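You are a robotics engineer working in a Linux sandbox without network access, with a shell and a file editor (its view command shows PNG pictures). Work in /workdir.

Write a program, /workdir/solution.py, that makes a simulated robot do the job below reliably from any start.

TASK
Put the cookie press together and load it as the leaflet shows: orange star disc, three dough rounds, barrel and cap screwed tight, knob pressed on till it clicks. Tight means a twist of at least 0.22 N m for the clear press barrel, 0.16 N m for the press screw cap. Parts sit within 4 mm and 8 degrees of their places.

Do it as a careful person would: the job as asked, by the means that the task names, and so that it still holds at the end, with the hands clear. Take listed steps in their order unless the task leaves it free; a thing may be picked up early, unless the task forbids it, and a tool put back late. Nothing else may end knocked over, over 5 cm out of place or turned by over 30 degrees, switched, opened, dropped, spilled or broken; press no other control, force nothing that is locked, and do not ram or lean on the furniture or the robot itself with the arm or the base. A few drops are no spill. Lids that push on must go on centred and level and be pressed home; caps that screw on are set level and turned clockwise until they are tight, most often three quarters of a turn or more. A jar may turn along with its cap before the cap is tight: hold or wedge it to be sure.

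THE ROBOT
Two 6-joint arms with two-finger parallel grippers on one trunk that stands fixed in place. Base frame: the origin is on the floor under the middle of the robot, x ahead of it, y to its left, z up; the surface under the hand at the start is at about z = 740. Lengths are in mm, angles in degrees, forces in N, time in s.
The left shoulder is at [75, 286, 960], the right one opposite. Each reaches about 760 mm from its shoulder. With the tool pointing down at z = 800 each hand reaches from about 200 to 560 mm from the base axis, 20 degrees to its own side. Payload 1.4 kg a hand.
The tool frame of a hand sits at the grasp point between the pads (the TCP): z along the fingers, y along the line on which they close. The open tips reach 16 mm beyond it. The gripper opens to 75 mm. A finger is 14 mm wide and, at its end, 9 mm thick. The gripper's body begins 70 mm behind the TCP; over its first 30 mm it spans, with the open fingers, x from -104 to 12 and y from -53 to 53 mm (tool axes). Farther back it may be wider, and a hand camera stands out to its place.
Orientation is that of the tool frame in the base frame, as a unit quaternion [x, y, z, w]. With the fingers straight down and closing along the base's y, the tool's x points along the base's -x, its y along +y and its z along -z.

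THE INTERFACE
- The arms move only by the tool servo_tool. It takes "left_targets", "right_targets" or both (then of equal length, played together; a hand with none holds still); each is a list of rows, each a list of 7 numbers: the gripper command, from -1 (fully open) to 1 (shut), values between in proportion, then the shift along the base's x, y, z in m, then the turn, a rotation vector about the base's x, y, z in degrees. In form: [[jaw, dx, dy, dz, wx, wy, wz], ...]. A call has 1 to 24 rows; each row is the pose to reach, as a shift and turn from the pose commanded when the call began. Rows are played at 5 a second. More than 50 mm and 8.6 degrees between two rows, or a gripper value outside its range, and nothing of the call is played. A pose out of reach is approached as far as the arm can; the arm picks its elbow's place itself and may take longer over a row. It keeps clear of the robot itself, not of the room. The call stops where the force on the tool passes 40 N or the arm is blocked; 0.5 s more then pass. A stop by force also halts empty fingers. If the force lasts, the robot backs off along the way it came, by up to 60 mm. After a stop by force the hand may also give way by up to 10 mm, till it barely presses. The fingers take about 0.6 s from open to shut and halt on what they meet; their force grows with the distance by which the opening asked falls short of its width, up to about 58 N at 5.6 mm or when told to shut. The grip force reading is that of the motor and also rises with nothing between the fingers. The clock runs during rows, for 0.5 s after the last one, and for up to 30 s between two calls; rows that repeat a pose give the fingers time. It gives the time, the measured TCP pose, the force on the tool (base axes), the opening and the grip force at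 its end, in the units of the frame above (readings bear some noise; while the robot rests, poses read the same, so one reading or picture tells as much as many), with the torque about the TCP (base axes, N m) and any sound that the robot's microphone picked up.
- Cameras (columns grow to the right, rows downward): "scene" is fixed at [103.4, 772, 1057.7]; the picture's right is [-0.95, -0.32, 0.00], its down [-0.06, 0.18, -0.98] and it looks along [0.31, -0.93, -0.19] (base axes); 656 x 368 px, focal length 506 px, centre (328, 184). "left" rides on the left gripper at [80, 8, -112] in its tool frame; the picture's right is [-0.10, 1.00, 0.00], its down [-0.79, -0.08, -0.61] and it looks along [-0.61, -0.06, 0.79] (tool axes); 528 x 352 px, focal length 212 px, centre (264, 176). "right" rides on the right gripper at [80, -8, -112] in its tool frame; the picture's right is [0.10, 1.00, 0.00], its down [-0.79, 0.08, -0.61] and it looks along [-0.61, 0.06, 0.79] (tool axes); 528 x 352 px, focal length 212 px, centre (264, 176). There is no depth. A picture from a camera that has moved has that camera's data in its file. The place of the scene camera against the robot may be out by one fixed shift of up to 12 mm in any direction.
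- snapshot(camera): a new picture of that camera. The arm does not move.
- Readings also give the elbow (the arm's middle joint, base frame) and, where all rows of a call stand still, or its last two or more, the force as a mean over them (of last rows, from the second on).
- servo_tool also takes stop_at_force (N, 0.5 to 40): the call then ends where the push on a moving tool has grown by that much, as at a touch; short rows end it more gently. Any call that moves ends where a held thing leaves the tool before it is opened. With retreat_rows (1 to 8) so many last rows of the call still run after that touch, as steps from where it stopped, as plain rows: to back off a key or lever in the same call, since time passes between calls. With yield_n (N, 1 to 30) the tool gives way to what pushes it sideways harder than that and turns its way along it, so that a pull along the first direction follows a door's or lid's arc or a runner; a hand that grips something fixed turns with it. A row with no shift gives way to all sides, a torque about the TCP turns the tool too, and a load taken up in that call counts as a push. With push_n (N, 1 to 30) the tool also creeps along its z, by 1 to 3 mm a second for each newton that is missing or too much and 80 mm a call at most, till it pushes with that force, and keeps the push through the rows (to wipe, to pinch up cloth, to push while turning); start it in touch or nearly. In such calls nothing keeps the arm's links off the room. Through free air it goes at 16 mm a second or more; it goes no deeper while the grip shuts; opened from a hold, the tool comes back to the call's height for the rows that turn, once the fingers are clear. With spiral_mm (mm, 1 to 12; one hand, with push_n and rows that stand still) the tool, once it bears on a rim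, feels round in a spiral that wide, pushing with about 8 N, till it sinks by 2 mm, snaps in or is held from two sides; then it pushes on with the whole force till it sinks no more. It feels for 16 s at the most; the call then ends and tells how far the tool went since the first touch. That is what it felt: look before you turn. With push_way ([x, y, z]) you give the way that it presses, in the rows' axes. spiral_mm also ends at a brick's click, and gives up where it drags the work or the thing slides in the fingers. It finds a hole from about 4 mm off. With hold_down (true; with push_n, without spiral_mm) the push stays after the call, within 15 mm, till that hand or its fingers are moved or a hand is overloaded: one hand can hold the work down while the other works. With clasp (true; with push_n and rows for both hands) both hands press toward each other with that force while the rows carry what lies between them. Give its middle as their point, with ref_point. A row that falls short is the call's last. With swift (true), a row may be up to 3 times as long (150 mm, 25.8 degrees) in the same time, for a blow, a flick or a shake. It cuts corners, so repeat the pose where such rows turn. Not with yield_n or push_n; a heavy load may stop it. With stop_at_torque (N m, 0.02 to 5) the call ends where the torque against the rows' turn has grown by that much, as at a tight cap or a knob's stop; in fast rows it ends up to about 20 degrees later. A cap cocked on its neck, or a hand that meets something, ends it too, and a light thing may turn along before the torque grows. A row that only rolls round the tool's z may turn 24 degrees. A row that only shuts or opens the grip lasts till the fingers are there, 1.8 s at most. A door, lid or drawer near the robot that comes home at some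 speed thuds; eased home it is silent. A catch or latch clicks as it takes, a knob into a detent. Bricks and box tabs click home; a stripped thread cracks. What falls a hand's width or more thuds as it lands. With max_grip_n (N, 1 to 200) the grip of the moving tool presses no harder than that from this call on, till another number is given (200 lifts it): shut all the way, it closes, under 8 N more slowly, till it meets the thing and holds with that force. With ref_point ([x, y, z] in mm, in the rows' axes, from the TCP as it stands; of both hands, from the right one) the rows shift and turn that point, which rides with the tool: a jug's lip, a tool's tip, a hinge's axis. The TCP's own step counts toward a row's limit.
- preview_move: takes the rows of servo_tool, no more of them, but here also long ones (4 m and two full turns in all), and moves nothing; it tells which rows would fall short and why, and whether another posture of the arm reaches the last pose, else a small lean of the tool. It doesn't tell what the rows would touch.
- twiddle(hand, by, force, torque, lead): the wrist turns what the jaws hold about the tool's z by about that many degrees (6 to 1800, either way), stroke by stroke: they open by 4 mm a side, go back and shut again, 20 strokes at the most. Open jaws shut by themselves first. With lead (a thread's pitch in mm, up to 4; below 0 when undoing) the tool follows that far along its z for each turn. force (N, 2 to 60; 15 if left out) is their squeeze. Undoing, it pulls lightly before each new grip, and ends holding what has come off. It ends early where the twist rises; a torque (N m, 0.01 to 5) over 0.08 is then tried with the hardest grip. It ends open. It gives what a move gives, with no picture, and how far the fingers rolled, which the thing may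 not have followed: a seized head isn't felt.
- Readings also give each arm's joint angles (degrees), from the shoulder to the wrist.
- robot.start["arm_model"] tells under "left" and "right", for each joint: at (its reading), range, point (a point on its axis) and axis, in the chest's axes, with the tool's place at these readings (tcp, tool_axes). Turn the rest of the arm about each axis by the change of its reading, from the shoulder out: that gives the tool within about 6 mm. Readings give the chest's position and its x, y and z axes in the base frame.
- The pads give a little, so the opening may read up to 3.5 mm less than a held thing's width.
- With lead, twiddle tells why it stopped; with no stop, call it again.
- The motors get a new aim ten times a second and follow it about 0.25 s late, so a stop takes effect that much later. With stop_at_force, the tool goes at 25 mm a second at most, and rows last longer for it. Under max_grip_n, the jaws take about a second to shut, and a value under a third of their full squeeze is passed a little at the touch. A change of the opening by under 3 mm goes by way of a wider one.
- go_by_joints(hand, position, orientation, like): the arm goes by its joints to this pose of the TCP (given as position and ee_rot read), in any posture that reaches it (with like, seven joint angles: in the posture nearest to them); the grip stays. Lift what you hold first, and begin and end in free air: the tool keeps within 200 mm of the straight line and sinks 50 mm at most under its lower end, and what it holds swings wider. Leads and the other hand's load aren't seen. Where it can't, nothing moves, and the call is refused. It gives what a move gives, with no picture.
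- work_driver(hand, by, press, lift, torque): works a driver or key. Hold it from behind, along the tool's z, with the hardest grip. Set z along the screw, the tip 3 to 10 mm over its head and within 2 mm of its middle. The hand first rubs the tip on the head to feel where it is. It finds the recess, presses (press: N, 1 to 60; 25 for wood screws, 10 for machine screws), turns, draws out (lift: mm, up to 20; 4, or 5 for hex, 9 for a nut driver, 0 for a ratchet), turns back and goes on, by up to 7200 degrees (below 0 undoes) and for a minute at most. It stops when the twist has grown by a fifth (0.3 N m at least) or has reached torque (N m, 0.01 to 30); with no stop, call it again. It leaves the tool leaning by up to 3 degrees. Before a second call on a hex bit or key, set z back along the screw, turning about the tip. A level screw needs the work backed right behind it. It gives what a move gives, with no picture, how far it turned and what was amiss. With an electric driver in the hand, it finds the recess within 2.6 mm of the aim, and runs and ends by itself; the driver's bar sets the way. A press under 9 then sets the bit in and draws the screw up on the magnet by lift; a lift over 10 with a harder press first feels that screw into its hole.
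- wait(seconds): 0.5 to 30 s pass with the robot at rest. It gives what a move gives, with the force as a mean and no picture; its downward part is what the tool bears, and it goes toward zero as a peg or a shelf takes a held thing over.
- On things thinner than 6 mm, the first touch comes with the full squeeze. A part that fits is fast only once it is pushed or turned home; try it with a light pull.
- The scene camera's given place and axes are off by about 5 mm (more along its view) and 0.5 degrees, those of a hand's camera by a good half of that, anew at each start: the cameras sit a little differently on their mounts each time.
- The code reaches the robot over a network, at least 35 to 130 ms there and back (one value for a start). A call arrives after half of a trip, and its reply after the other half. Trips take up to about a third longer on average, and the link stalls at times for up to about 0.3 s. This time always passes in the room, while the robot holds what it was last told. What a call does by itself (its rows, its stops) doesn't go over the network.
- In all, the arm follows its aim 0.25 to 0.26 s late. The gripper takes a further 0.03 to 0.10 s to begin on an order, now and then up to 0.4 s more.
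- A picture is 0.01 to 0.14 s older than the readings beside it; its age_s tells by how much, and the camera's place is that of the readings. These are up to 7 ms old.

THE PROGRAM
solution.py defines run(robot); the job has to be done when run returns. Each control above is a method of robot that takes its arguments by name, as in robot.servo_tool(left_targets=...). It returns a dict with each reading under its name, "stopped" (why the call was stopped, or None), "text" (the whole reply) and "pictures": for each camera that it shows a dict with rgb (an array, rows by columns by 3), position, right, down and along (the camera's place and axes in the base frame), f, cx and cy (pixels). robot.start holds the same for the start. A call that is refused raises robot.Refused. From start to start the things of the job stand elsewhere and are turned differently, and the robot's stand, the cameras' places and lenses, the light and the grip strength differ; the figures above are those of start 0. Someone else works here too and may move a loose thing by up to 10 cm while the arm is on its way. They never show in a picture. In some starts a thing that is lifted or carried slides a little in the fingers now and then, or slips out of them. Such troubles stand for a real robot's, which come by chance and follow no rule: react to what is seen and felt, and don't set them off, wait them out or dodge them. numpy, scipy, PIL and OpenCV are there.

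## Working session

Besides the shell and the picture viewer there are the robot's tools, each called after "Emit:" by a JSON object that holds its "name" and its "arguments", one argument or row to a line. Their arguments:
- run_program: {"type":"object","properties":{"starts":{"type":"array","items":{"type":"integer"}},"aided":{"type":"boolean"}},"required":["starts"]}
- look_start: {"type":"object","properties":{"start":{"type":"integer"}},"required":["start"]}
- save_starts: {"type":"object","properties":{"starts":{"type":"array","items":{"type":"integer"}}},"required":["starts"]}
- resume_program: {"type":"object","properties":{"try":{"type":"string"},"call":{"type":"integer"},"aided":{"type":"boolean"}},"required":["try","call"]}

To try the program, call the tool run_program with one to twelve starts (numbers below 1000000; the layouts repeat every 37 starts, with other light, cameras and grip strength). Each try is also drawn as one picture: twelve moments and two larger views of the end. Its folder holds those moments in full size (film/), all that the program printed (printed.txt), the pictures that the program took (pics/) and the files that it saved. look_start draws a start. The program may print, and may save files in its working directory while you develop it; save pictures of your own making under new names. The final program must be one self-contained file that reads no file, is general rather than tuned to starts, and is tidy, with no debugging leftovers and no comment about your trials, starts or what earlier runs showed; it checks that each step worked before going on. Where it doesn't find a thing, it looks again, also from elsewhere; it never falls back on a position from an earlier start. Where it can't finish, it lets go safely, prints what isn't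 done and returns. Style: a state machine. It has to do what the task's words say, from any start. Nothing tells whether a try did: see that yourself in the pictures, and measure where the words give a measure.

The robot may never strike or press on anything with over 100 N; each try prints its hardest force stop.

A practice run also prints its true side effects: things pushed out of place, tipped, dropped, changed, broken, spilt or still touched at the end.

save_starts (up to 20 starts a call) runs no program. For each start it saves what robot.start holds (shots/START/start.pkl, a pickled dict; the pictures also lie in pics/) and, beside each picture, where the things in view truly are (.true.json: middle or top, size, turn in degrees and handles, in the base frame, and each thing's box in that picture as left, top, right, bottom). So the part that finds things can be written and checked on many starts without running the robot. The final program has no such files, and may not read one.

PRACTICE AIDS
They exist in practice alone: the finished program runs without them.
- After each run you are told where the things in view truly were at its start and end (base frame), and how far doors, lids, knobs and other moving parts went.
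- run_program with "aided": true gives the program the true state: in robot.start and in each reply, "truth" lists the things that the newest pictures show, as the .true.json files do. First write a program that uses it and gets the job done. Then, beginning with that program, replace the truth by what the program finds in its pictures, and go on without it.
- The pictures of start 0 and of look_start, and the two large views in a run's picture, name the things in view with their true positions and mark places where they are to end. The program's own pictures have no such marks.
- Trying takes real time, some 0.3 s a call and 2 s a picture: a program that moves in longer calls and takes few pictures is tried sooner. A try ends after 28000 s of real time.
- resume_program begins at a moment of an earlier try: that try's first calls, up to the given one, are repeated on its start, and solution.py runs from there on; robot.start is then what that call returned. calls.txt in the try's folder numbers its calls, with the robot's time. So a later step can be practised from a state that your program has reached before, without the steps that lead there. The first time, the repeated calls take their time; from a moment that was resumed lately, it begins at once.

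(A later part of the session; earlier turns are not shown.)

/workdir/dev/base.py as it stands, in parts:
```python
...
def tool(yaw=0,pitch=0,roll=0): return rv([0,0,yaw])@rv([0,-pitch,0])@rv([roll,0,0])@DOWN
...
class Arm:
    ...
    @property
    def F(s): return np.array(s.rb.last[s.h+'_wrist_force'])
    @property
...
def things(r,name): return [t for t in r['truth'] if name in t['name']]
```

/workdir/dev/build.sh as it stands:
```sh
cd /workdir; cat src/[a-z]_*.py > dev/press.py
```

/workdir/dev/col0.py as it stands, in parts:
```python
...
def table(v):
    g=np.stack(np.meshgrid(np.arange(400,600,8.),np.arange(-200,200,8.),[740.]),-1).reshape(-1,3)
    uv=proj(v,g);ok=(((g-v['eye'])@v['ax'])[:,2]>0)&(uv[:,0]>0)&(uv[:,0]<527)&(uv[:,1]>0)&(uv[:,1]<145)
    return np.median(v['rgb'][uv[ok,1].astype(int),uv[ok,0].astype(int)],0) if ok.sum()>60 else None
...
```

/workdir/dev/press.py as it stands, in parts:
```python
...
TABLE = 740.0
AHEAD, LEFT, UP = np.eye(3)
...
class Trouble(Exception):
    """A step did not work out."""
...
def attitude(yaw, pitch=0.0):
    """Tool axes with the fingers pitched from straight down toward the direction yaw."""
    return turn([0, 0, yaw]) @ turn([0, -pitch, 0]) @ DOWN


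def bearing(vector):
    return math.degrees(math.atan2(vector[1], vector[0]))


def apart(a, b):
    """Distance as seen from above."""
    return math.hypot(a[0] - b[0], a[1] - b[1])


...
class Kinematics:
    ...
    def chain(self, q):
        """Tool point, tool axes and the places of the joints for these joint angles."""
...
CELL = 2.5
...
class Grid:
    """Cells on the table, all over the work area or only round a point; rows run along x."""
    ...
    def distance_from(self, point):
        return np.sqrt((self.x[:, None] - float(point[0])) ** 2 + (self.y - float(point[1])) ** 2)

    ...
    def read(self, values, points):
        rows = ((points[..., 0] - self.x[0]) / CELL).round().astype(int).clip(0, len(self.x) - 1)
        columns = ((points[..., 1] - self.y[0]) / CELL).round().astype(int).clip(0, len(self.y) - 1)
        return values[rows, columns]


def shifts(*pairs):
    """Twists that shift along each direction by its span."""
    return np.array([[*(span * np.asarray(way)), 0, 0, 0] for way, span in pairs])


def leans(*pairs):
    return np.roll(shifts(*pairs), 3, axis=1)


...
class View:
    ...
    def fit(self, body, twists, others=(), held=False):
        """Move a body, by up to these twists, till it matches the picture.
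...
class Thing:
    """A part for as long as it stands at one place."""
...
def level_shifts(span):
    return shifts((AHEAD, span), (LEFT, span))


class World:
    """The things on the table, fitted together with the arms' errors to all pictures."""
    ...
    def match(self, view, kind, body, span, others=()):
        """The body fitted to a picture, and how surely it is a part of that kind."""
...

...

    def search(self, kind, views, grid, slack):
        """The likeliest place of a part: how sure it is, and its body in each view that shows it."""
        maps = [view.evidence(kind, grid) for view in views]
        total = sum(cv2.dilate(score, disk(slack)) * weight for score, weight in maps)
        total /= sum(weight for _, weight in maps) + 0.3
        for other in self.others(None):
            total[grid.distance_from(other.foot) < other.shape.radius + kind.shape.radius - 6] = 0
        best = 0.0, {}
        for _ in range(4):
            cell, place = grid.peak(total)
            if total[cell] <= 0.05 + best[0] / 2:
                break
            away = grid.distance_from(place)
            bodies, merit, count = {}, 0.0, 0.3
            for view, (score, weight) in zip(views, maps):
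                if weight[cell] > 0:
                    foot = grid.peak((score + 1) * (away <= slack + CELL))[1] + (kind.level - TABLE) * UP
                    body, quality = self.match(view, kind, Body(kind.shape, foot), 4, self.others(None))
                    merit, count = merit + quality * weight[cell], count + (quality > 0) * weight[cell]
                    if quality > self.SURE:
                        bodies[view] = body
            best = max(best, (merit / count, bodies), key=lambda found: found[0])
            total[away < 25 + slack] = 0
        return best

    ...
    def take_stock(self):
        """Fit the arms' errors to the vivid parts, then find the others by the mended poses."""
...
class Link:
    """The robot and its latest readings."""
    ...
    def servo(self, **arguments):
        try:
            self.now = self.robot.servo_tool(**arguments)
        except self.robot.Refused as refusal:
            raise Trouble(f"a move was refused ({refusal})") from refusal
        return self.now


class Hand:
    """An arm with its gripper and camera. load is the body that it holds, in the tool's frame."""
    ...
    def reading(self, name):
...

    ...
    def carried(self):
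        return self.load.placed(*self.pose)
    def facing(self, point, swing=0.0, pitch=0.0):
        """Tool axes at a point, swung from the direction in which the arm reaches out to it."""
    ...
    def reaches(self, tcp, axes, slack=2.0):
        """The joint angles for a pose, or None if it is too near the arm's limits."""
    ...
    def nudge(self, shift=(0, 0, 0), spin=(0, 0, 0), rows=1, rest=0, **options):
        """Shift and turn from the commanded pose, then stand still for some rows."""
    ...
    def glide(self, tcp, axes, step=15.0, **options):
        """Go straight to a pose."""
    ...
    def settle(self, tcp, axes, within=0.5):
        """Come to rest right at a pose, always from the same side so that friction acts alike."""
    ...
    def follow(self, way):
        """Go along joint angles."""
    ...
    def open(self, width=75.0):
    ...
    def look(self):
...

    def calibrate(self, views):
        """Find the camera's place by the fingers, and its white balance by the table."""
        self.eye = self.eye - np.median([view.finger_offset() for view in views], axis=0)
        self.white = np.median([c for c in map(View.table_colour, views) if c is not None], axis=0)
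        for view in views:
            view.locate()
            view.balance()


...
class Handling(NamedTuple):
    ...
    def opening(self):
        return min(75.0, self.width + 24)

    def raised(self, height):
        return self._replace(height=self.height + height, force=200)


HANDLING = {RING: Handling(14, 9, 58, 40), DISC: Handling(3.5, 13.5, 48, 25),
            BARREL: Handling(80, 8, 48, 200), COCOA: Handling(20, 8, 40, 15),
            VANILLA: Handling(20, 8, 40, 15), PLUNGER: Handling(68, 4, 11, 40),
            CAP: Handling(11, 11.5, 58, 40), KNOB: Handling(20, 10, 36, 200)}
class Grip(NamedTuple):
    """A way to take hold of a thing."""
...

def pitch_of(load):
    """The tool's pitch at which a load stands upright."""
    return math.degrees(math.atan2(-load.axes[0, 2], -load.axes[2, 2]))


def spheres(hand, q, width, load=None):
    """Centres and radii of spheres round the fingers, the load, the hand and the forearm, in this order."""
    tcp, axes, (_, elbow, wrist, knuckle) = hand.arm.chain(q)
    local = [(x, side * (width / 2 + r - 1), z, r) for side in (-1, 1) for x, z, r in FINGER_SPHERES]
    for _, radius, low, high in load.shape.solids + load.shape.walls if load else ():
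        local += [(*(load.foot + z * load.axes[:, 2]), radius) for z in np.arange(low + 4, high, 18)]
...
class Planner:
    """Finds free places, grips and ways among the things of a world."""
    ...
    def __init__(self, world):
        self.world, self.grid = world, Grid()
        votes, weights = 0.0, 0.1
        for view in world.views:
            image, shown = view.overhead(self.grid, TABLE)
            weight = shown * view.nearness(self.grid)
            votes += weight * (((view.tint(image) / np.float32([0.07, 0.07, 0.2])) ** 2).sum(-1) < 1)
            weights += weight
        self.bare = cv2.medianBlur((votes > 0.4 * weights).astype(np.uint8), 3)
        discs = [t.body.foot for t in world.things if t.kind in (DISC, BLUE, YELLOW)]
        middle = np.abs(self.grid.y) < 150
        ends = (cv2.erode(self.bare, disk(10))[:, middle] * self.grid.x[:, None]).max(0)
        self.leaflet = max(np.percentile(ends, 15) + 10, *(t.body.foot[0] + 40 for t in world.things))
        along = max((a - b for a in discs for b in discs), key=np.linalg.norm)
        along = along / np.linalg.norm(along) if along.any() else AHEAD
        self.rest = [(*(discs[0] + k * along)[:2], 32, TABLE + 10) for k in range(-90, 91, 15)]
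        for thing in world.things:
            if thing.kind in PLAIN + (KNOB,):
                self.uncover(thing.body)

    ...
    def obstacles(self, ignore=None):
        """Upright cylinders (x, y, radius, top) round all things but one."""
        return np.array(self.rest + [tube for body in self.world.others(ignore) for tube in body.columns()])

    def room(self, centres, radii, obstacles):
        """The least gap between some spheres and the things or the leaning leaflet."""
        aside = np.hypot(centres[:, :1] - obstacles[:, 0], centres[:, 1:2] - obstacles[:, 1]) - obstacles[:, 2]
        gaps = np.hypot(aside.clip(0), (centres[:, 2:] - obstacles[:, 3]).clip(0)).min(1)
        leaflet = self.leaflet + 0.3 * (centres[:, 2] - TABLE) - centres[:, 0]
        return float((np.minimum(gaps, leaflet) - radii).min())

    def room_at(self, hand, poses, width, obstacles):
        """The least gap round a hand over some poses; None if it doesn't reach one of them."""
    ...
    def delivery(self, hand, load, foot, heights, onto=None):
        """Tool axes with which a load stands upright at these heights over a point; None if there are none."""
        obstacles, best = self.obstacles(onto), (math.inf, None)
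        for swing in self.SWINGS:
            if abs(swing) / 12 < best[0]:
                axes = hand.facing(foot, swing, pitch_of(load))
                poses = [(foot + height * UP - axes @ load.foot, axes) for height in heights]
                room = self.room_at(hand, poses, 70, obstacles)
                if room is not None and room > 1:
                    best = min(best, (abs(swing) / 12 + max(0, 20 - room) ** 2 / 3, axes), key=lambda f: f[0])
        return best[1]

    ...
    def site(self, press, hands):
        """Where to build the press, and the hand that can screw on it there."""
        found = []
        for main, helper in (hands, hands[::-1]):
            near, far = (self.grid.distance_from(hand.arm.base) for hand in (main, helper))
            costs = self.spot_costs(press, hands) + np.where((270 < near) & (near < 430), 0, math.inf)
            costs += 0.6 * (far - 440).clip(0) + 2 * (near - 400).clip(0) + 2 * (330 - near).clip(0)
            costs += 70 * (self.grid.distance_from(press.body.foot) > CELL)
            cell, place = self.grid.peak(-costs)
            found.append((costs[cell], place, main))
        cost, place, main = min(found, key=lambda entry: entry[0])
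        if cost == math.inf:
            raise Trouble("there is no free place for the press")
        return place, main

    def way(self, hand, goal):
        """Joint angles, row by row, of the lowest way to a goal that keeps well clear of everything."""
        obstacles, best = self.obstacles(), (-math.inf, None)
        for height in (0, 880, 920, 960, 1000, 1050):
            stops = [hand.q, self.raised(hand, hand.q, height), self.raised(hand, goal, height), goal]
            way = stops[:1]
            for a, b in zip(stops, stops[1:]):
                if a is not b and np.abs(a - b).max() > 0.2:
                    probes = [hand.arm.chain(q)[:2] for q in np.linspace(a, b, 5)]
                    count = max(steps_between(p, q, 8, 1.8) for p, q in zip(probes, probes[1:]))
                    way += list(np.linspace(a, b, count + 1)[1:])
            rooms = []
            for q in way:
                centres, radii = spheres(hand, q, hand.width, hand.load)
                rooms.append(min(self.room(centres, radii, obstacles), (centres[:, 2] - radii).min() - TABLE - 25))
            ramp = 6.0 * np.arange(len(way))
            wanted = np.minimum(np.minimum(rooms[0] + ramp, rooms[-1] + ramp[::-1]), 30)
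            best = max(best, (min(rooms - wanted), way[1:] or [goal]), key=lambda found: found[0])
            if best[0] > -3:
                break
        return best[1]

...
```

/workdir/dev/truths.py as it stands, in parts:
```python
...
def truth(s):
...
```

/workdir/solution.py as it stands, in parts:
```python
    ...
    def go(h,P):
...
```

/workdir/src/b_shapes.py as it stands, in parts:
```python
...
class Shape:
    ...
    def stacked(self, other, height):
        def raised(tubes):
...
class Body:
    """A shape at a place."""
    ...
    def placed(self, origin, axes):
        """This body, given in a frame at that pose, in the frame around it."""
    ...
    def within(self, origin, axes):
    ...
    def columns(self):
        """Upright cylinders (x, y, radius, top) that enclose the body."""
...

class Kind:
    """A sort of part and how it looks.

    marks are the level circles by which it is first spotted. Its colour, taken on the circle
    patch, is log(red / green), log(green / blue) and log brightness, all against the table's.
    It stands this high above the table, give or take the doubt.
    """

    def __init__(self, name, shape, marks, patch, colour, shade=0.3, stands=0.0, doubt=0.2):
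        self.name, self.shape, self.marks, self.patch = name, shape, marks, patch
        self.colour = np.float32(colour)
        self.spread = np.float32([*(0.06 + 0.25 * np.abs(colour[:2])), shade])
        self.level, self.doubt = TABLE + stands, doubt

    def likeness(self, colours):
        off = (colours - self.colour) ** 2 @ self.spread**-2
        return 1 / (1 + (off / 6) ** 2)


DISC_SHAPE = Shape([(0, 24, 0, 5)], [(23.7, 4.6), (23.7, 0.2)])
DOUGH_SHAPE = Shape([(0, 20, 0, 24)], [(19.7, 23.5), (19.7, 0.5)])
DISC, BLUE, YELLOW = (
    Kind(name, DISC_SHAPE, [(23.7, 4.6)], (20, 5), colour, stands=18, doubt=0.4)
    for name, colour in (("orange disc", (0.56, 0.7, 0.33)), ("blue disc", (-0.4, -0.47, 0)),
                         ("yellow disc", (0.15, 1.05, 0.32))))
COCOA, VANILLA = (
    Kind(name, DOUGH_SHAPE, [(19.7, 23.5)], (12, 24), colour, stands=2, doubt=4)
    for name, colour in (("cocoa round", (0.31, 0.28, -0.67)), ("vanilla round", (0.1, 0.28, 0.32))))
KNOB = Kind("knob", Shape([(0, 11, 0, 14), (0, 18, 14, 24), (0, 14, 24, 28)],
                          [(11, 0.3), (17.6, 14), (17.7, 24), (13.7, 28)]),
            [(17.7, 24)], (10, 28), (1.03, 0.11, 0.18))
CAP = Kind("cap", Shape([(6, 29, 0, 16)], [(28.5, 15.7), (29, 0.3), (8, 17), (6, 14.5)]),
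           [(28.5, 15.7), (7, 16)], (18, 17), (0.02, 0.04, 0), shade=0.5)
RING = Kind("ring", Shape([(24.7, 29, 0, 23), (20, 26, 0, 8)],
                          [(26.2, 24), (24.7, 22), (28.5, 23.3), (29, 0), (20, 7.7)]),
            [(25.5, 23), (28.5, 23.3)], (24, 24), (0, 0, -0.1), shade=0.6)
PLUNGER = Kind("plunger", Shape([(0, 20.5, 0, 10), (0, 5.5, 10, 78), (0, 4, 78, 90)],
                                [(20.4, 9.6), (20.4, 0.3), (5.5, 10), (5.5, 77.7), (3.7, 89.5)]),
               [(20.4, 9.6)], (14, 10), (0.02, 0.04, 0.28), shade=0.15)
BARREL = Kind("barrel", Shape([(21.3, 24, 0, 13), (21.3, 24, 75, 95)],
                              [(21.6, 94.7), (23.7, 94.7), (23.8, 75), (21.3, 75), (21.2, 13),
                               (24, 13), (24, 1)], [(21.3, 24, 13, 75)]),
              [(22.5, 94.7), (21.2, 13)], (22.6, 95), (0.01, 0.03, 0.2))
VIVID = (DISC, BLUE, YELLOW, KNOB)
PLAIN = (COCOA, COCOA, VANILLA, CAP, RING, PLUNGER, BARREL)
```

```bash
cd /workdir; python3 - <<'E'
p='/workdir/src/d_world.py';s=open(p).read()
s=s.replace('''    def search(self, kind, views, grid, slack):''','''    def measure(self, view, thing):
        """Put a thing's place right by a picture from close by; False if it isn't about there."""
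        others = self.others(thing)
        body, quality = self.match(view, thing.kind, thing.body, 7, others)
        if quality < self.SURE:
            return False
        if thing.doubt > 1:
            ray = (body.middle - view.eye) / np.linalg.norm(body.middle - view.eye)
            twists = np.vstack([level_shifts(2), shifts((ray, 7)), leans((AHEAD, 18), (LEFT, 18))])
            body, _ = view.fit(Body(body.shape, body.foot), twists, others)
        thing.body = body
        return True

    def trace(self, thing, views, reach=1000):
        """Find again a thing that was moved; False if these pictures don't show it."""
        quality, bodies = self.search(thing.kind, views, Grid(thing.body.foot, reach), 3, thing)
        if quality < self.SURE or not bodies:
            return False
        thing.body = Body(thing.kind.shape, np.median([body.foot for body in bodies.values()], axis=0))
        return True

    def search(self, kind, views, grid, slack, itself=None):''')
s=s.replace("for other in self.others(None):","for other in self.others(itself):").replace("4, self.others(None))","4, self.others(itself))")
open(p,'w').write(s)
p='/workdir/src/b_shapes.py';s=open(p).read()
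s=s.replace('''        return 1 / (1 + (off / 6) ** 2)
''','''        return 1 / (1 + (off / 6) ** 2)

    def topped(self, part, height):
        """The kind that this one becomes with a part put in at that height."""
        shape = self.shape.stacked(part.shape, height)
        if part not in (BARREL, CAP):
            return Kind("press", shape, self.marks, self.patch, self.colour, self.spread[2])
        marks = [(radius, z + height) for radius, z in part.marks[:1]] + RING.marks[1:]
        return Kind("press", shape, marks, (part.patch[0], part.patch[1] + height), part.colour, 0.5)
''')
open(p,'w').write(s)
p='/workdir/src/f_plan.py';s=open(p).read()
s=s.replace('''        self.world, self.grid = world, Grid()
        votes, weights = 0.0, 0.1
''','''        self.world, self.grid = world, Grid()
        self.bare, self.leaflet, self.rest = None, math.inf, []

    def map_table(self):
        """Work out where the table is bare, and where the leaflet and the discs' rest stand."""
        world, votes, weights = self.world, 0.0, 0.1
''')
s=s.replace("return np.array(self.rest + [tube for body in self.world.others(ignore) for tube in body.columns()])",
"columns = [column for body in self.world.others(ignore) for column in body.columns()]\n        return np.reshape(self.rest + columns, (-1, 4))")
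s=s.replace(".clip(0)).min(1)",".clip(0)).min(1, initial=999)")
s=s.replace('''"""Tool axes with which a load stands upright at these heights over a point; None if there are none."""''','''"""The best swing for holding a load upright at these heights over a point; None if there is none."""''')
s=s.replace('''                axes = hand.facing(foot, swing, pitch_of(load))
                poses = [(foot + height * UP - axes @ load.foot, axes) for height in heights]
''','''                poses = [upright(hand, load, foot + height * UP, swing) for height in heights]
''').replace("max(0, 20 - room) ** 2 / 3, axes)","max(0, 20 - room) ** 2 / 3, swing)")
s=s.replace('''def pitch_of(load):
    """The tool's pitch at which a load stands upright."""
    return math.degrees(math.atan2(-load.axes[0, 2], -load.axes[2, 2]))
''','''def pitch_of(load):
    """The tool's pitch at which a load stands upright."""
    return math.degrees(math.atan2(-load.axes[0, 2], -load.axes[2, 2]))


def upright(hand, load, foot, swing):
    """The tool's pose with a load standing upright on a point."""
    axes = hand.facing(foot, swing, pitch_of(load))
    return foot - axes @ load.foot, axes
''')
s=s.replace('''        return min(75.0, self.width + 24)
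''','''        return min(75.0, self.width + 24)

    def load(self, shape, pitch):
        """A body so held at this pitch, in the tool's frame."""
        axes = attitude(0, pitch).T
        return Body(shape, self.beyond * UP - self.height * axes[:, 2], axes)
''')
open(p,'w').write(s)
E
cat > src/g_job.py <<'E'
# ---------------------------------------------------------------- the job

class Step(NamedTuple):
    """A part's place in the press.

    Heights are counted from the table: where its foot ends up, the rim that it goes past, and how
    low it is led before it is let go. twist is what the part must be screwed to, in N m.
    """
    kind: Kind
    seat: float
    mouth: float
    release: float
    twist: float = 0.0


STEPS = (Step(DISC, 8, 24, 24), Step(BARREL, 13, 24, 17.5, 0.22), Step(COCOA, 13, 108, 99),
         Step(VANILLA, 37, 108, 99), Step(COCOA, 61, 108, 99), Step(PLUNGER, 85, 108, 88),
         Step(CAP, 96, 175, 101, 0.16), Step(KNOB, 165, 175, 165))
THREAD = 4.5

# Poses of the left hand (x, y, z, yaw, pitch); the right one's are mirrored.
PARK = (230, 390, 1000, 25, 0)
LOOKOUTS = ((330, 300, 990, 0, 0), (400, 260, 980, -5, 30), (470, 130, 930, -100, 15),
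            (350, 70, 980, -35, 25), (270, 90, 960, -60, -5), (400, 10, 920, 30, 5), (300, 150, 910, 10, 12))


def mirrored(hand, x, y, z, yaw, pitch):
    return np.array([x, y * hand.side, z], float), attitude(yaw * hand.side, pitch)


class Job:
    """The state machine. Each state is a method that returns the next one."""

    TRIES = 6

    def __init__(self, robot):
        self.link = Link(robot)
        self.hands = Hand(self.link, "left", 1), Hand(self.link, "right", -1)
        self.world = World([hand.arm for hand in self.hands])
        self.planner = Planner(self.world)
        self.hand, self.main = self.hands[1], None
        self.press = self.part = None
        self.done = self.troubles = 0

    @property
    def step(self):
        return STEPS[self.done]

    def run(self, state=None):
        state = state or self.survey
        while state:
            try:
                state = state()
            except Trouble as trouble:
                print(f"{state.__name__}: {trouble}")
                return

    # ------------------------------------------------------------ skills

    def other(self, hand):
        return self.hands[hand is self.hands[0]]

    def travel(self, hand, tcp, axes):
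        goal = hand.reaches(tcp, axes, -1)
        if goal is None:
            raise Trouble(f"the {hand.name} arm can't reach far enough")
        hand.follow(self.planner.way(hand, goal))

    def park(self, hand):
        self.travel(hand, *mirrored(hand, *PARK))

    def use(self, hand):
        """Go on with this hand, with the other one out of the way."""
        if hand is not self.hand:
            self.park(self.hand)
            self.hand = hand
        return hand

    def scout(self, hand):
        """Pictures from the lookouts that are clear."""
        self.use(hand).open()
        for lookout in LOOKOUTS:
            pose = mirrored(hand, *lookout)
            if (self.planner.room_at(hand, [pose], 75, self.planner.obstacles()) or 0) > 25:
                self.travel(hand, *pose)
                yield hand.look()

    def seek(self, thing):
        """Look all over the table for a thing that has left its place."""
        views = []
        for hand in (self.hand, self.other(self.hand)):
            for view in self.scout(hand):
                views.append(view)
                if len(views) > 1 and self.world.trace(thing, views[-3:]):
                    return
        raise Trouble(f"the {thing.kind.name} is nowhere to be seen")

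    def confirm(self, view, thing):
        """Whether a thing is still at its place; if not, find out where it went."""
        before = thing.body
        if self.world.measure(view, thing):
            return apart(before.middle, thing.body.middle) < 5
        if not self.world.trace(thing, [view], 140):
            self.seek(thing)
        return False

    def take(self, thing, choose):
        """Grip a thing in the way that choose gives, following it if it is moved meanwhile."""
        for _ in range(6):
            grip = choose()
            hand = self.use(grip.hand)
            hand.open(grip.handling.opening)
            self.travel(hand, *grip.pose(thing.body, Planner.HOVER))
            if self.confirm(hand.look(), thing):
                break
        else:
            raise Trouble(f"the {thing.kind.name} doesn't stay put")
        clear = hand.glide(*grip.pose(thing.body, 28), 12) and hand.glide(*grip.pose(thing.body), 5, stop_at_force=10)
        if not clear:
            raise Trouble(f"the fingers met something on their way to the {thing.kind.name}")
        hand.settle(*grip.pose(thing.body), within=1.5)
        hand.look()
        hand.grip(grip.handling.force)
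        if not -4 < hand.width - grip.handling.width < 1.5:
            raise Trouble(f"the fingers missed the {thing.kind.name}")
        return grip

    def lift(self, thing, grip):
        """Raise a thing that was just gripped, and see how it sits in the fingers."""
        hand = grip.hand
        held = thing.body.within(*hand.pose)
        axes = attitude(0, pitch_of(held)).T
        point = (held.foot + grip.handling.height * held.axes[:, 2]) * [1, 0, 1]
        hand.load = Body(held.shape, point - grip.handling.height * axes[:, 2], axes)
        self.world.things.remove(thing)
        hand.glide(hand.pose[0] + 12 * UP, grip.axes, 6)
        hand.glide(*grip.pose(thing.body, Planner.HOVER))
        hand.inspect_load()

    def let_go(self, hand, thing, foot, opening):
        """Open the fingers and draw them back, leaving a thing at that place."""
        hand.open(opening)
        tcp, axes = hand.pose
        way = UP - axes[:, 2]
        hand.glide(tcp + Planner.HOVER * way / np.linalg.norm(way), axes, 10)

    def set_down(self, hand, thing, place):
        """Stand the load on the table."""
        swing = self.planner.delivery(hand, hand.load, place, (0, 35))
        if swing is None:
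            raise Trouble(f"the {thing.kind.name} can't be set down")
        self.travel(hand, *upright(hand, hand.load, place + 35 * UP, swing))
        hand.inspect_load()
        hand.glide(*upright(hand, hand.load, place + 8 * UP, swing))
        hand.glide(*upright(hand, hand.load, place - 3 * UP, swing), 2.5, stop_at_force=8)
        hand.nudge(1.5 * UP)
        thing.body = Body(thing.kind.shape, np.append(hand.carried.foot[:2], TABLE))
        self.let_go(hand, thing, place, hand.width + 20)
        self.world.things.append(thing)
        self.confirm(hand.look(), thing)

    def best_grip(self, thing, handling, place, heights):
        """The best grip of either hand with which a thing can also be held upright over a place."""
        found = []
        for hand in self.hands:
            pitches = [pitch for pitch in range(0, 56, 5) if self.planner.delivery(
                hand, handling.load(thing.kind.shape, pitch), place, heights, self.press) is not None]
            cost, grip = self.planner.grip(hand, thing, handling, pitches)
            found.append((cost + 4 * (hand is not self.hand), grip))
        grip = min(found, key=lambda entry: entry[0])[1]
        if grip is None:
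            raise Trouble(f"there is no way to take the {thing.kind.name}")
        return grip

    def screwing_grip(self):
        """A grip from straight above on the press's top part, with the wrist wound back."""
        handling = HANDLING[self.step.kind].raised(self.step.seat + 3)
        return Grip(self.main, self.main.facing(self.press.body.foot, 100), handling)

    # ------------------------------------------------------------ states

    def survey(self):
        """Look over the table with both hands and find all the parts."""
        for hand in self.hands:
            views = list(self.scout(hand))
            hand.calibrate(views)
            self.world.views += views
        self.world.take_stock()
        self.planner.map_table()
        self.press = next(thing for thing in self.world.things if thing.kind is RING)
        return self.place_ring

    def place_ring(self):
        """Have the ring stand where both hands can work at it."""
        place, self.main = self.planner.site(self.press, self.hands)
        if apart(place, self.press.body.foot) > 2 * CELL:
            grip = self.take(self.press, lambda: self.best_grip(self.press, HANDLING[RING], place, (0, 35)))
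            self.lift(self.press, grip)
            self.set_down(self.hand, self.press, place)
        return self.fetch

    def fetch(self):
        """Pick up the next part."""
        step, site = self.step, self.press.body.foot
        parts = [thing for thing in self.world.things if thing.kind is step.kind]
        self.part = min(parts, key=lambda thing: apart(thing.body.foot, site))
        heights = (step.release, step.mouth + 30)
        grip = self.take(self.part, lambda: self.best_grip(self.part, HANDLING[step.kind], site, heights))
        self.lift(self.part, grip)
        return self.line_up

    def line_up(self):
        """Hold the part just over the press, centred on it by the camera."""
        hand, step, press = self.hand, self.step, self.press
        self.swing = self.planner.delivery(hand, hand.load, press.body.foot, (step.release, step.mouth + 30), press)
        if self.swing is None:
            raise Trouble(f"the {step.kind.name} can't be brought to the press")
        self.travel(hand, *self.over_press(step.mouth + 30))
        for gap in (12, 4):
            view = hand.inspect_load()
            if not self.confirm(view, press):
                return self.line_up
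            hand.glide(*self.over_press(step.mouth + gap), 6)
        hand.settle(*self.over_press(step.mouth + 4))
        return self.insert

    def over_press(self, height):
        return upright(self.hand, self.hand.load, self.press.body.foot + height * UP, self.swing)

    def insert(self):
        """Lead the part down into its place and let it go."""
        hand, step, press = self.hand, self.step, self.press
        hand.inspect_load()
        hand.glide(*self.over_press(max(step.release, step.mouth - 9)), 1.5, stop_at_force=8)
        if step.mouth - step.release > 15:
            hand.glide(*self.over_press(step.release + 5), 5, stop_at_force=10)
        if step.twist or step.kind is KNOB:
            hand.nudge(rest=5, push_n=12 if step.kind is KNOB else 6, push_way=list(-UP))
            hand.nudge(2 * UP)
        self.let_go(hand, self.part, None, hand.width + 12)
        return self.inspect

    def inspect(self):
        """See that the part has gone to its place."""
        step = self.step
        view = self.hand.look()
        self.loose = self.press.kind
        self.restack(step.seat + (THREAD if step.twist else 0))
        self.confirm(view, self.press)
        return self.run_down if step.twist else self.advance

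    def restack(self, height):
        self.press.kind = self.loose.topped(self.step.kind, height)
        self.press.body = Body(self.press.kind.shape, self.press.body.foot)

    def run_down(self):
        """Screw the part most of the way down while the press stands on the table."""
        for _ in range(2):
            hand = self.take(self.press, self.screwing_grip).hand
            for _ in range(2):
                hand.nudge(spin=-100 * UP, rows=13, push_n=8, push_way=list(-UP))
            hand.nudge(2.5 * UP)
            self.let_go(hand, self.press, None, 75)
        self.restack(self.step.seat + 1)
        return self.tighten

    def tighten(self):
        """Lift the press, hold its ring with the other hand and turn the part till it is tight."""
        hand, holder, site = self.main, self.other(self.main), self.press.body.foot
        self.lift(self.press, self.take(self.press, self.screwing_grip))
        place, pitch = self.planner.meeting(hand, holder)
        self.travel(hand, *upright(hand, hand.load, place, 100))
        hand.inspect_load()
        ring = hand.carried.foot + 12 * UP
        axes = holder.facing(ring, 0, pitch)
        holder.open()
        self.world.things.append(Thing(self.press.kind, hand.carried))
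        self.travel(holder, ring - 90 * axes[:, 2], axes)
        self.world.things.pop()
        holder.glide(ring - 50 * axes[:, 2], axes)
        holder.look()
        holder.glide(ring - 4 * axes[:, 2], axes, 8, stop_at_force=10)
        holder.settle(ring - 4 * axes[:, 2], axes, within=1.5)
        holder.grip(200)
        wanted = self.step.twist + 0.3
        for _ in range(3):
            if not hand.nudge(spin=-66 * UP, rows=22, stop_at_torque=0.15):
                break
        for _ in range(20):
            if hand.reading("torque")[2] > wanted:
                break
            hand.nudge(spin=-2.5 * UP, rest=1)
        holder.open()
        holder.glide(ring - 90 * axes[:, 2], axes)
        self.park(holder)
        self.restack(self.step.seat)
        self.set_down(hand, self.press, site)
        return self.advance

    def advance(self):
        self.done, self.troubles = self.done + 1, 0
        return self.fetch if self.done < len(STEPS) else self.finish

    def finish(self):
        self.park(self.hand)


def run(robot):
    Job(robot).run()
E
python3 - <<'E'
p='/workdir/src/e_hands.py';s=open(p).read()
s=s.replace('''    def calibrate(self''','''    def inspect_load(self):
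        """Take a picture and see in it how the load sits in the fingers."""
        view = self.look()
        x, y, z = view.tool.T
        twists = np.vstack([shifts((x, 5), (y, 1.5), (z, 5)), leans((y, 6))])
        body, strength = view.fit(self.load.placed(view.tcp, view.tool), twists, held=True)
        self.load = view.load = body.within(view.tcp, view.tool)
        return view

    def calibrate(self''')
open(p,'w').write(s)
p='/workdir/src/f_plan.py';s=open(p).read()
s=s.replace('''    def way(self, hand, goal):''','''    def meeting(self, hand, holder):
        """Where one hand can turn the lifted press while the other holds its ring, and the holder's pitch."""
        obstacles, best = self.obstacles(), (-math.inf, None)
        for x, y, z in itertools.product(range(280, 441, 40), range(40, 241, 40), (830, 860)):
            place = np.array([x, y * hand.side, z], float)
            poses = [upright(hand, hand.load, place, swing) for swing in (0, 100, -100)]
            if all(hand.reaches(*pose, 6) is not None for pose in poses):
                for pitch in (85, 80):
                    axes = holder.facing(place, 0, pitch)
                    poses = [(place + 12 * UP - back * axes[:, 2], axes) for back in (90, 45, 4)]
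                    room = self.room_at(holder, poses, 75, obstacles)
                    if room is not None:
                        merit = 3 * min(room, 30) + pitch - apart(place, hand.pose[0]) / 50
                        best = max(best, (merit, (place, pitch)), key=lambda found: found[0])
        if best[1] is None:
            raise Trouble("the hands find no place to meet")
        return best[1]

    def way(self, hand, goal):''')
open(p,'w').write(s)
E
cat > dev/tplan.py <<'E'
"""offline: plan all layouts from the truth"""
import sys,time; sys.path.insert(0,'/workdir/dev')
from press import *
from truths import truth
import pickle
N={'orange star disc':DISC,'blue clover disc':BLUE,'yellow flower disc':YELLOW,'cocoa dough round':COCOA,'vanilla dough round':VANILLA,'red press knob':KNOB,'press screw cap':CAP,'press foot ring':RING,'press plunger':PLUNGER,'clear press barrel':BARREL}
class Rb: Refused=Exception
def setpose(J,h,q):
    p,R,_=h.arm.chain(q);J.link.now[h.name+'_position']=p;J.link.now[h.name+'_ee_rot']=Rotation.from_matrix(R).as_quat()
def fake(s):
    rb=Rb();rb.start=pickle.load(open(f'/workdir/shots/{s}/start.pkl','rb'));J=Job(rb);T=truth(s);P=J.planner;g=P.grid
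    for t in sorted(T,key=lambda t:'orange' not in t['name']):
        if t['name'] in N: J.world.things.append(Thing(N[t['name']],Body(N[t['name']].shape,[*t['centre'][:2],max(740,t['foot_top_z'][0])])))
    F=np.array([t.body.foot for t in J.world.things]);edge=max(F[:,0].max()+50-430,min(F[:,0].min()-25,380))
    bare=((g.x[:,None]>edge)&(g.x[:,None]<edge+430)&(g.y>F[:,1].min()-30)).astype(np.uint8)
    for t in T:
        if 'size' in t and t['name'] not in N:
            a=np.radians(t['yaw']);dx=g.x[:,None]-t['centre'][0];dy=g.y-t['centre'][1]
            bare[(abs(dx*np.cos(a)+dy*np.sin(a))<t['size'][0]/2)&(abs(-dx*np.sin(a)+dy*np.cos(a))<t['size'][1]/2)]=0
    D=[t.body.foot for t in J.world.things if t.kind in(DISC,BLUE,YELLOW)];al=max((a-b for a in D for b in D),key=np.linalg.norm);al=al/np.linalg.norm(al) if al.any() else AHEAD
    P.rest=[(*(D[0]+k*al)[:2],32,750) for k in range(-90,91,15)]
    for r in P.rest: bare[g.distance_from(r)<30]=0
    P.bare=bare;P.leaflet=edge+430;J.press=next(t for t in J.world.things if t.kind is RING)
    return J
if __name__=='__main__':
  for s in map(int,sys.argv[1:]):
    t0=time.time();J=fake(s);P=J.planner;o=[]
    try: place,J.main=P.site(J.press,J.hands)
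    except Trouble as e: print(s,e);continue
    mv=apart(place,J.press.body.foot);o.append(f"{J.main.name[0]}({place[0]:.0f},{place[1]:.0f}) mv{mv:.0f} r{apart(place,J.main.arm.base):.0f}/{apart(place,J.other(J.main).arm.base):.0f}")
    def grip(t,H):
        try:
            g=J.best_grip(t,HANDLING[t.kind],place,H);z=g.axes[:,2]
            room=P.room_at(g.hand,[g.pose(t.body,b) for b in(0,25,50)],g.handling.opening,P.obstacles(t))
            o.append(f"{t.kind.name[:3]}:{g.hand.name[0]}{np.degrees(np.arccos(-z[2])):.0f}"+(f"({room:.0f})" if room<10 else ''))
        except Trouble: o.append(t.kind.name.upper()+'!!')
    if mv>5: grip(J.press,(0,35))
    J.press.body=Body(RING.shape,place)
    for k,st in enumerate(STEPS):
        J.done=k;t=min([t for t in J.world.things if t.kind is st.kind],key=lambda t:apart(t.body.foot,place));grip(t,(st.release,st.mouth+30))
        J.world.things.remove(t);J.loose=J.press.kind;J.restack(st.seat)
        if st.twist:
            h=J.main;g=J.screwing_grip();h.load=g.handling.load(J.press.kind.shape,0)
            room=P.room_at(h,[upright(h,h.load,place+z*UP,sw) for sw in(100,0,-100) for z in(0,50)],75,P.obstacles(J.press))
            J.world.things.remove(J.press);setpose(J,h,h.reaches(*g.pose(J.press.body)))
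            try: m,p=P.meeting(h,J.other(h));o.append(f"[{room and round(room)} {m[0]:.0f},{m[1]:.0f},{m[2]:.0f},{p}]")
            except Trouble: o.append('MEET!!')
            J.world.things.append(J.press);h.load=None
    print(s,*o,'%.0fs'%(time.time()-t0),flush=True)
E
sh dev/build.sh; (python3 dev/tplan.py $(seq 0 18) > tmp/a.txt 2>&1 & python3 dev/tplan.py $(seq 19 36) > tmp/b.txt 2>&1; wait); cat tmp/a.txt tmp/b.txt
```

```text
0 l(290,-25) mv33 r398/359 rin:r0 ora:r0 bar:r0 [85 360,120,860,80] coc:r0 van:l0 coc:r0 plu:r20 cap:r5 [99 280,160,860,80] kno:l0 3s
1 r(345,-60) mv1 r373/459 ora:r0 bar:r0 [74 280,-200,860,85] coc:r0 van:r0 coc:r0 plu:l0 cap:r0 [127 360,-160,860,85] kno:l15 3s
2 r(418,-70) mv143 r425/514 rin:l0 ora:l10 bar:l45 [79 400,-160,860,85] coc:r0 van:r0 coc:r15 plu:l50 CAP!! [188 360,-160,860,85] kno:l25 2s
3 l(400,198) mv230 r355/603 rin:l0 ora:l5 bar:r35 [78 400,200,860,85] coc:l25 van:r45 coc:r35 plu:l15 cap:r40 [93 360,200,860,85] kno:l45 2s
4 r(312,-60) mv219 r348/440 rin:r0 ora:r0 bar:l0 [18 360,-160,860,85] coc:r0 van:r0 coc:r0 plu:r0 cap:l0 [130 360,-160,860,85] kno:l10 4s
5 r(368,-45) mv67 r399/462 rin:r0 ora:l0 bar:r0 [70 360,-160,860,85] coc:r0 van:r0 coc:r0 plu:l25 cap:r20 [130 360,-160,860,85] kno:l15 3s
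6 l(350,25) mv93 r400/436 rin:r0 ora:l0 bar:r0 [72 400,160,860,85] coc:l0 van:r0 coc:l0 plu:r15 cap:r0 [92 280,200,860,85] kno:l15 2s
7 l(275,-22) mv283 r388/351 rin:r0 ora:r0 bar:l0 [76 280,240,860,85] coc:r0 van:r0 coc:r0 plu:r15 cap:r0 [92 280,240,860,85] kno:l0 2s
8 l(372,22) mv1 r418/449 ora:l0 bar:r5 [73 400,160,860,85] coc:r0 van:l0 coc:r0 plu:r20 cap:l0 [88 360,160,860,85] kno:l0 3s
9 l(408,118) mv256 r393/543 rin:r35 ora:l0 bar:l15 [74 400,160,860,85] coc:r20 van:r20 coc:r20 plu:l0 cap:r30 [89 360,160,860,85] kno:l0 2s
10 l(392,158) mv202 r362/566 rin:l0 ora:l0 bar:r35 [80 400,160,860,85] coc:l15 van:r25 coc:r25 plu:r30 cap:r30 [98 360,160,860,85] kno:l25 2s
11 r(360,-158) mv43 r332/547 rin:r0 ora:r5 bar:l20 [75 360,-120,860,80] coc:r0 van:r0 coc:l30 plu:r0 cap:r0 [168 360,-160,860,85] kno:l30 2s
12 l(298,60) mv43 r338/431 rin:r0 ora:l0 bar:l0 [78 360,160,860,85] coc:r0 van:l30 coc:l0 plu:l0 cap:l0 [131 360,160,860,85] kno:l0 2s
13 r(405,-102) mv437 r398/530 rin:l0 ora:l0 bar:r15 [66 400,-160,860,85] coc:r0 van:r0 coc:l25 plu:l25 cap:r40 [188 360,-160,860,85] kno:l35 2s
14 l(402,92) mv275 r400/521 rin:r0 ora:r0 bar:l40 [100 400,160,860,85] coc:r15 van:l0 coc:r15 plu:r20 cap:r30 [113 360,160,860,85] kno:l0 2s
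15 r(345,-35) mv166 r389/440 rin:r0 ora:r0 bar:l0 [42 400,-160,860,85] coc:r0 van:r0 coc:r0 plu:r0 cap:r0 [78 360,-200,860,85] kno:r0(7) 4s
16 r(278,-110) mv384 r289/464 rin:l0 ora:l0 bar:l20 [76 280,-200,860,85] coc:r0 van:r0 coc:r0 plu:l10 cap:r0 [188 280,-200,860,85] kno:r15 3s
17 r(270,-75) mv1 r308/430 ora:r0 bar:l15 [87 360,-160,860,85] coc:r0 van:r0 coc:r0 plu:r0 cap:r20 [106 360,-160,860,85] kno:l0 2s
18 l(458,268) mv1 r399/693 ora:l0 bar:l20 [109 400,240,860,85] coc:l0 van:l35 coc:l15 PLUNGER!! cap:l50 [123 360,240,860,85] kno:l0 2s
19 l(360,98) mv130 r362/498 rin:l0 ora:l0 bar:l0 [73 360,200,860,85] coc:r0 van:l0 coc:r0 plu:r15 cap:l35 [95 360,160,860,85] kno:l20 3s
20 r(372,-152) mv185 r346/550 rin:r0 ora:r15 bar:r0 [70 360,-160,860,85] coc:r0 van:r0 coc:l25 plu:l40 cap:r30 [188 360,-160,860,85] kno:r30 3s
21 r(348,-58) mv345 r376/459 rin:l0 ora:l0 bar:r0 [74 400,-160,860,85] coc:r0 van:r0 coc:r0 plu:l0 cap:r0 [185 360,-160,860,85] kno:l15 2s
22 l(360,190) mv376 r320/575 rin:r25 ora:l5 bar:l0 [71 360,200,860,85] coc:l0 van:l0 coc:r35 plu:l0 cap:l25 [96 360,200,860,85] kno:r35 2s
23 r(285,-75) mv1 r318/437 ora:r0(9) bar:l0 [75 360,-160,860,85] coc:r0 van:r0 coc:l0 plu:r25 cap:r0 [90 360,-160,860,85] kno:r0 2s
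24 r(335,-45) mv1 r375/441 ora:l0 bar:r15 [113 360,-160,860,85] coc:r0 van:l35 coc:r0 plu:r0 cap:r20 [159 360,-160,860,85] kno:r30 2s
25 r(378,-88) mv2 r382/501 ora:l0 bar:l0 [85 360,-160,860,85] coc:r0 van:r15 coc:r0 plu:r25 cap:r25 [101 360,-160,860,85] kno:l25 2s
26 l(375,25) mv1 r418/453 ora:l0 bar:l0 [89 400,160,860,85] coc:r0 van:l0 coc:r0 plu:l15 cap:r20 [104 360,160,860,85] kno:l0 2s
27 l(320,95) mv360 r331/473 rin:r20 ora:l0 bar:l0 [72 360,160,860,85] coc:r0 van:r0 coc:r0 plu:r25 cap:r15 [88 360,160,860,85] kno:l0 3s
28 l(398,85) mv187 r400/512 rin:r15 ora:l0 bar:r0 [67 280,200,860,85] coc:l0 van:l0 coc:r15 plu:r20 cap:l0 [99 360,160,860,85] kno:l0 3s
29 r(378,-205) mv64 r331/597 rin:r0 ora:r5 bar:r0 [89 360,-240,860,85] coc:r0 van:r0 coc:r0 plu:r20 cap:r0 [188 360,-200,860,85] kno:l40 2s
30 l(295,42) mv0 r349/415 ora:l0 bar:l0 [71 280,200,860,85] coc:l0 van:r0 coc:l0 plu:r0 cap:r0 [88 360,160,860,85] kno:l20 2s
31 r(265,42) mv45 r399/329 rin:r0 ora:l0 bar:l0 [23 360,-160,860,85] coc:r0 van:l0 coc:r0 plu:r0 cap:r0 [101 360,-160,860,85] kno:l0 3s
32 r(330,-62) mv0 r360/452 ora:r0 bar:r0 [67 280,-240,860,85] coc:r0 van:r0 coc:r0 plu:r0 cap:r0 [125 360,-160,860,85] kno:l25 3s
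33 r(400,-58) mv1 r418/493 ora:l0 bar:r20 [69 320,-200,860,85] coc:r0 van:r30 coc:r0 plu:r0 cap:r25 [85 360,-160,860,85] kno:r0 3s
34 r(360,-130) mv36 r345/524 rin:r0 ora:r0 bar:r20 [78 360,-160,860,85] coc:r0 van:r0 coc:r0 plu:l25 cap:r0 [92 360,-160,860,85] kno:r0 3s
35 l(350,102) mv2 r351/496 ora:l0 bar:l0 [65 360,160,860,85] coc:r0 van:r0 coc:r0 plu:l0 cap:r25 [106 360,160,860,85] kno:l0 2s
36 l(348,120) mv2 r339/509 ora:l0 bar:l0 [77 400,160,860,85] coc:l0 van:l0 coc:l0 plu:r20 cap:r20 [94 360,160,860,85] kno:l0 2s
```

```bash
cd /workdir; cat > dev/harness.py <<'E'
import sys,time,pickle,copy,functools,traceback; sys.path.insert(0,'/workdir/dev')
import press as P
from press import *
np.set_printoptions(precision=1,suppress=True,linewidth=200)
NAMES={'orange disc':'orange','blue disc':'blue cl','yellow disc':'yellow fl','cocoa round':'cocoa','vanilla round':'vanilla','knob':'press knob','cap':'screw cap','ring':'foot ring','plunger':'plunger','barrel':'barrel','press':'foot ring'}
class S: n=0;t=0;truth=[];job=None;state='';recs=[];f=None;calls=[]
def log(*a): print(f'{S.n} t{S.t:.0f}',*a,file=S.f,flush=True)
def true_of(name,near):
    T=[t for t in S.truth if NAMES[name] in t['name']]
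    return min(T,key=lambda t:np.linalg.norm(np.array(t['centre'])-near)) if T else None
def show(t): return 'none' if t is None else f"{[int(x) for x in t['centre']]} y{t.get('yaw',0):.0f} T{t.get('tilt')} z{t['foot_top_z'][0]:.0f}"
class Rec:
    def __init__(s,r): s.r=r;s.start=r.start;s.Refused=r.Refused
    def __getattr__(s,n):
        def g(**k):
            o=getattr(s.r,n)(**k);S.n+=1;S.t=o.get('t',S.t)
            if o.get('truth'): S.truth=o['truth']
            S.calls.append((S.n,S.state,n,k,{a:b for a,b in o.items() if a not in('pictures','text')}))
            if n=='servo_tool':
                h='left' if 'left_targets' in k else 'right';opt={a:b for a,b in k.items() if 'targets' not in a and a!='push_way'}
                ex={a:b for a,b in o.items() if a in('heard',) or 'since' in a}
                if o['stopped'] or ex or set(opt)-{'stop_at_force'} or S.state in('insert','tighten'):
                    H=S.job.hands[h=='right'];p,R=H.pose
                    log('   .',h[0],opt,'foot' if H.load else 'tcp',H.carried.foot if H.load else p,'yaw%.0f'%bearing([R[1,1],-R[0,1]]),'F',H.reading('wrist_force'),'Tz',o[h+'_torque'][2],'w',H.width,(o['stopped'] or '')[:90],ex or '')
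            return o
        return g
def slim(v):
    v=copy.copy(v);v.hand=None;v.sightings=[];return v
def hook(cls,name):
    def deco(f):
        old=getattr(cls,name);new=lambda *a,**k:f(old,*a,**k);new.__name__=name;setattr(cls,name,new)
    return deco
def part_name():
    J=S.job;return 'press' if S.state in('tighten','place_ring') else J.step.kind.name
@hook(World,'measure')
def _(old,W,view,thing):
    prior=thing.body;r=old(W,view,thing);t=true_of(thing.kind.name,thing.body.middle)
    q=W.match(view,thing.kind,thing.body,1,W.others(thing))[1]
    S.recs.append(dict(tag='measure',n=S.n,state=S.state,done=S.job.done,view=slim(view),kind=thing.kind,prior=prior,body=thing.body,others=W.others(thing),truth=S.truth,ok=r))
    s=''
    if view.load is not None and t:
        b=view.load.placed(view.tcp,view.tool);u=true_of(part_name(),b.middle)
        if u: s=f"est off {(b.middle-thing.body.foot)} true off {np.array(u['centre'])-[*t['centre'][:2],740]}"
    log('  measure',thing.kind.name,r,'q%.2f'%q,thing.body.foot,'moved',thing.body.foot-prior.foot,'T%.0f'%thing.body.tilt,'true',show(t),s)
    return r
@hook(Hand,'inspect_load')
def _(old,H,*a):
    prior=H.load;v=old(H,*a);b=H.load
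    if b is None: log('  load gone');return v
    S.recs.append(dict(tag='load',n=S.n,state=S.state,done=S.job.done,view=slim(v),prior=prior,body=b,truth=S.truth))
    log('  load',b.foot,'d',b.middle-prior.middle,'pitch %.1f d%.1f'%(pitch_of(b),pitch_of(b)-pitch_of(prior)),'w',H.width,'true',show(true_of(part_name(),H.carried.middle)))
    return v
@hook(Hand,'look')
def _(old,H):
    v=old(H)
    if H.white is not None: S.recs.append(dict(tag='look',n=S.n,state=S.state,done=S.job.done,view=slim(v),truth=S.truth,press=S.job.press and (S.job.press.kind,S.job.press.body)))
    return v
@hook(Hand,'settle')
def _(old,H,tcp,axes,**k):
    n=S.n;e=H.pose[0]-tcp;r=old(H,tcp,axes,**k);log('  settle',e,'->',H.pose[0]-tcp,S.n-n,'calls');return r
@hook(World,'trace')
def _(old,W,thing,*a):
    r=old(W,thing,*a);log('  TRACE',thing.kind.name,r,thing.body.foot,'true',show(true_of(thing.kind.name,thing.body.middle)));return r
STATES=[n for n in vars(Job)][list(vars(Job)).index('survey'):]
for name in STATES:
    if callable(getattr(Job,name)) and (name in('advance','finish') or getattr(Job,name).__doc__) and getattr(Job,name).__code__.co_argcount==1:
        def f(old,J,name=name):
            S.state=name;log(name.upper(),J.step.kind.name if J.done<len(STEPS) else '')
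            if name in('fetch','tighten','run_down'):
                rb,J.link.robot=J.link.robot,None;vs,J.world.views=J.world.views,[];pickle.dump(J,open(f'job_{S.n}.pkl','wb'));J.link.robot=rb;J.world.views=vs
            if name=='fetch' and J.done>=S.until: return None
            try: return old(J)
            except Trouble as e: log('TROUBLE',e);raise
        hook(Job,name)(f)
def go(robot,until=99,resume=None,state=None):
    S.f=open('log.txt','w');S.until=until;rb=Rec(robot)
    try:
        if resume:
            J=pickle.load(open(resume,'rb'));J.link.robot=rb;J.link.now=robot.start;S.job=J;J.run(getattr(J,state))
        else: J=S.job=Job(rb);J.run()
        log('END',J.done);print('done',J.done,'t',S.t,'cpu %.0f'%time.process_time())
    except Exception: traceback.print_exc(file=S.f);S.f.flush();print(traceback.format_exc()[-600:])
    finally: pickle.dump((S.recs,S.calls),open('recs.pkl','wb'))
E
cat > solution.py <<'E'
import sys; sys.path.insert(0,'/workdir/dev')
from harness import go
def run(robot): go(robot)
E
python3 - <<'E'
p='/workdir/src/b_shapes.py';s=open(p).read()
s=s.replace('''    def likeness(self, colours):''','''    def __reduce__(self): return (_kind, (self.name, self.__dict__))  # DEV

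    def likeness(self, colours):''')
s=s.replace('''class Kind:''','''def _kind(name, d): return next((k for k in VIVID + PLAIN if k.name == name), None) or (lambda k: (k.__dict__.update(d), k)[1])(Kind.__new__(Kind))  # DEV
class Kind:''')
open(p,'w').write(s)
p='/workdir/src/f_plan.py';s=open(p).read()
s=s.replace("(270 < near) & (near < 430), 0","(270 < near) & (near < 430) & (far < 620), 0").replace("costs += 70 * (self","costs += 110 * (self")
open(p,'w').write(s)
E
sh dev/build.sh; python3 -c "
import sys;sys.path.insert(0,'dev');import harness;print(harness.STATES)"
```

```text
['survey', 'place_ring', 'fetch', 'line_up', 'over_press', 'insert', 'inspect', 'restack', 'run_down', 'tighten', 'advance', 'finish', '__static_attributes__', '__dict__', '__weakref__']
```

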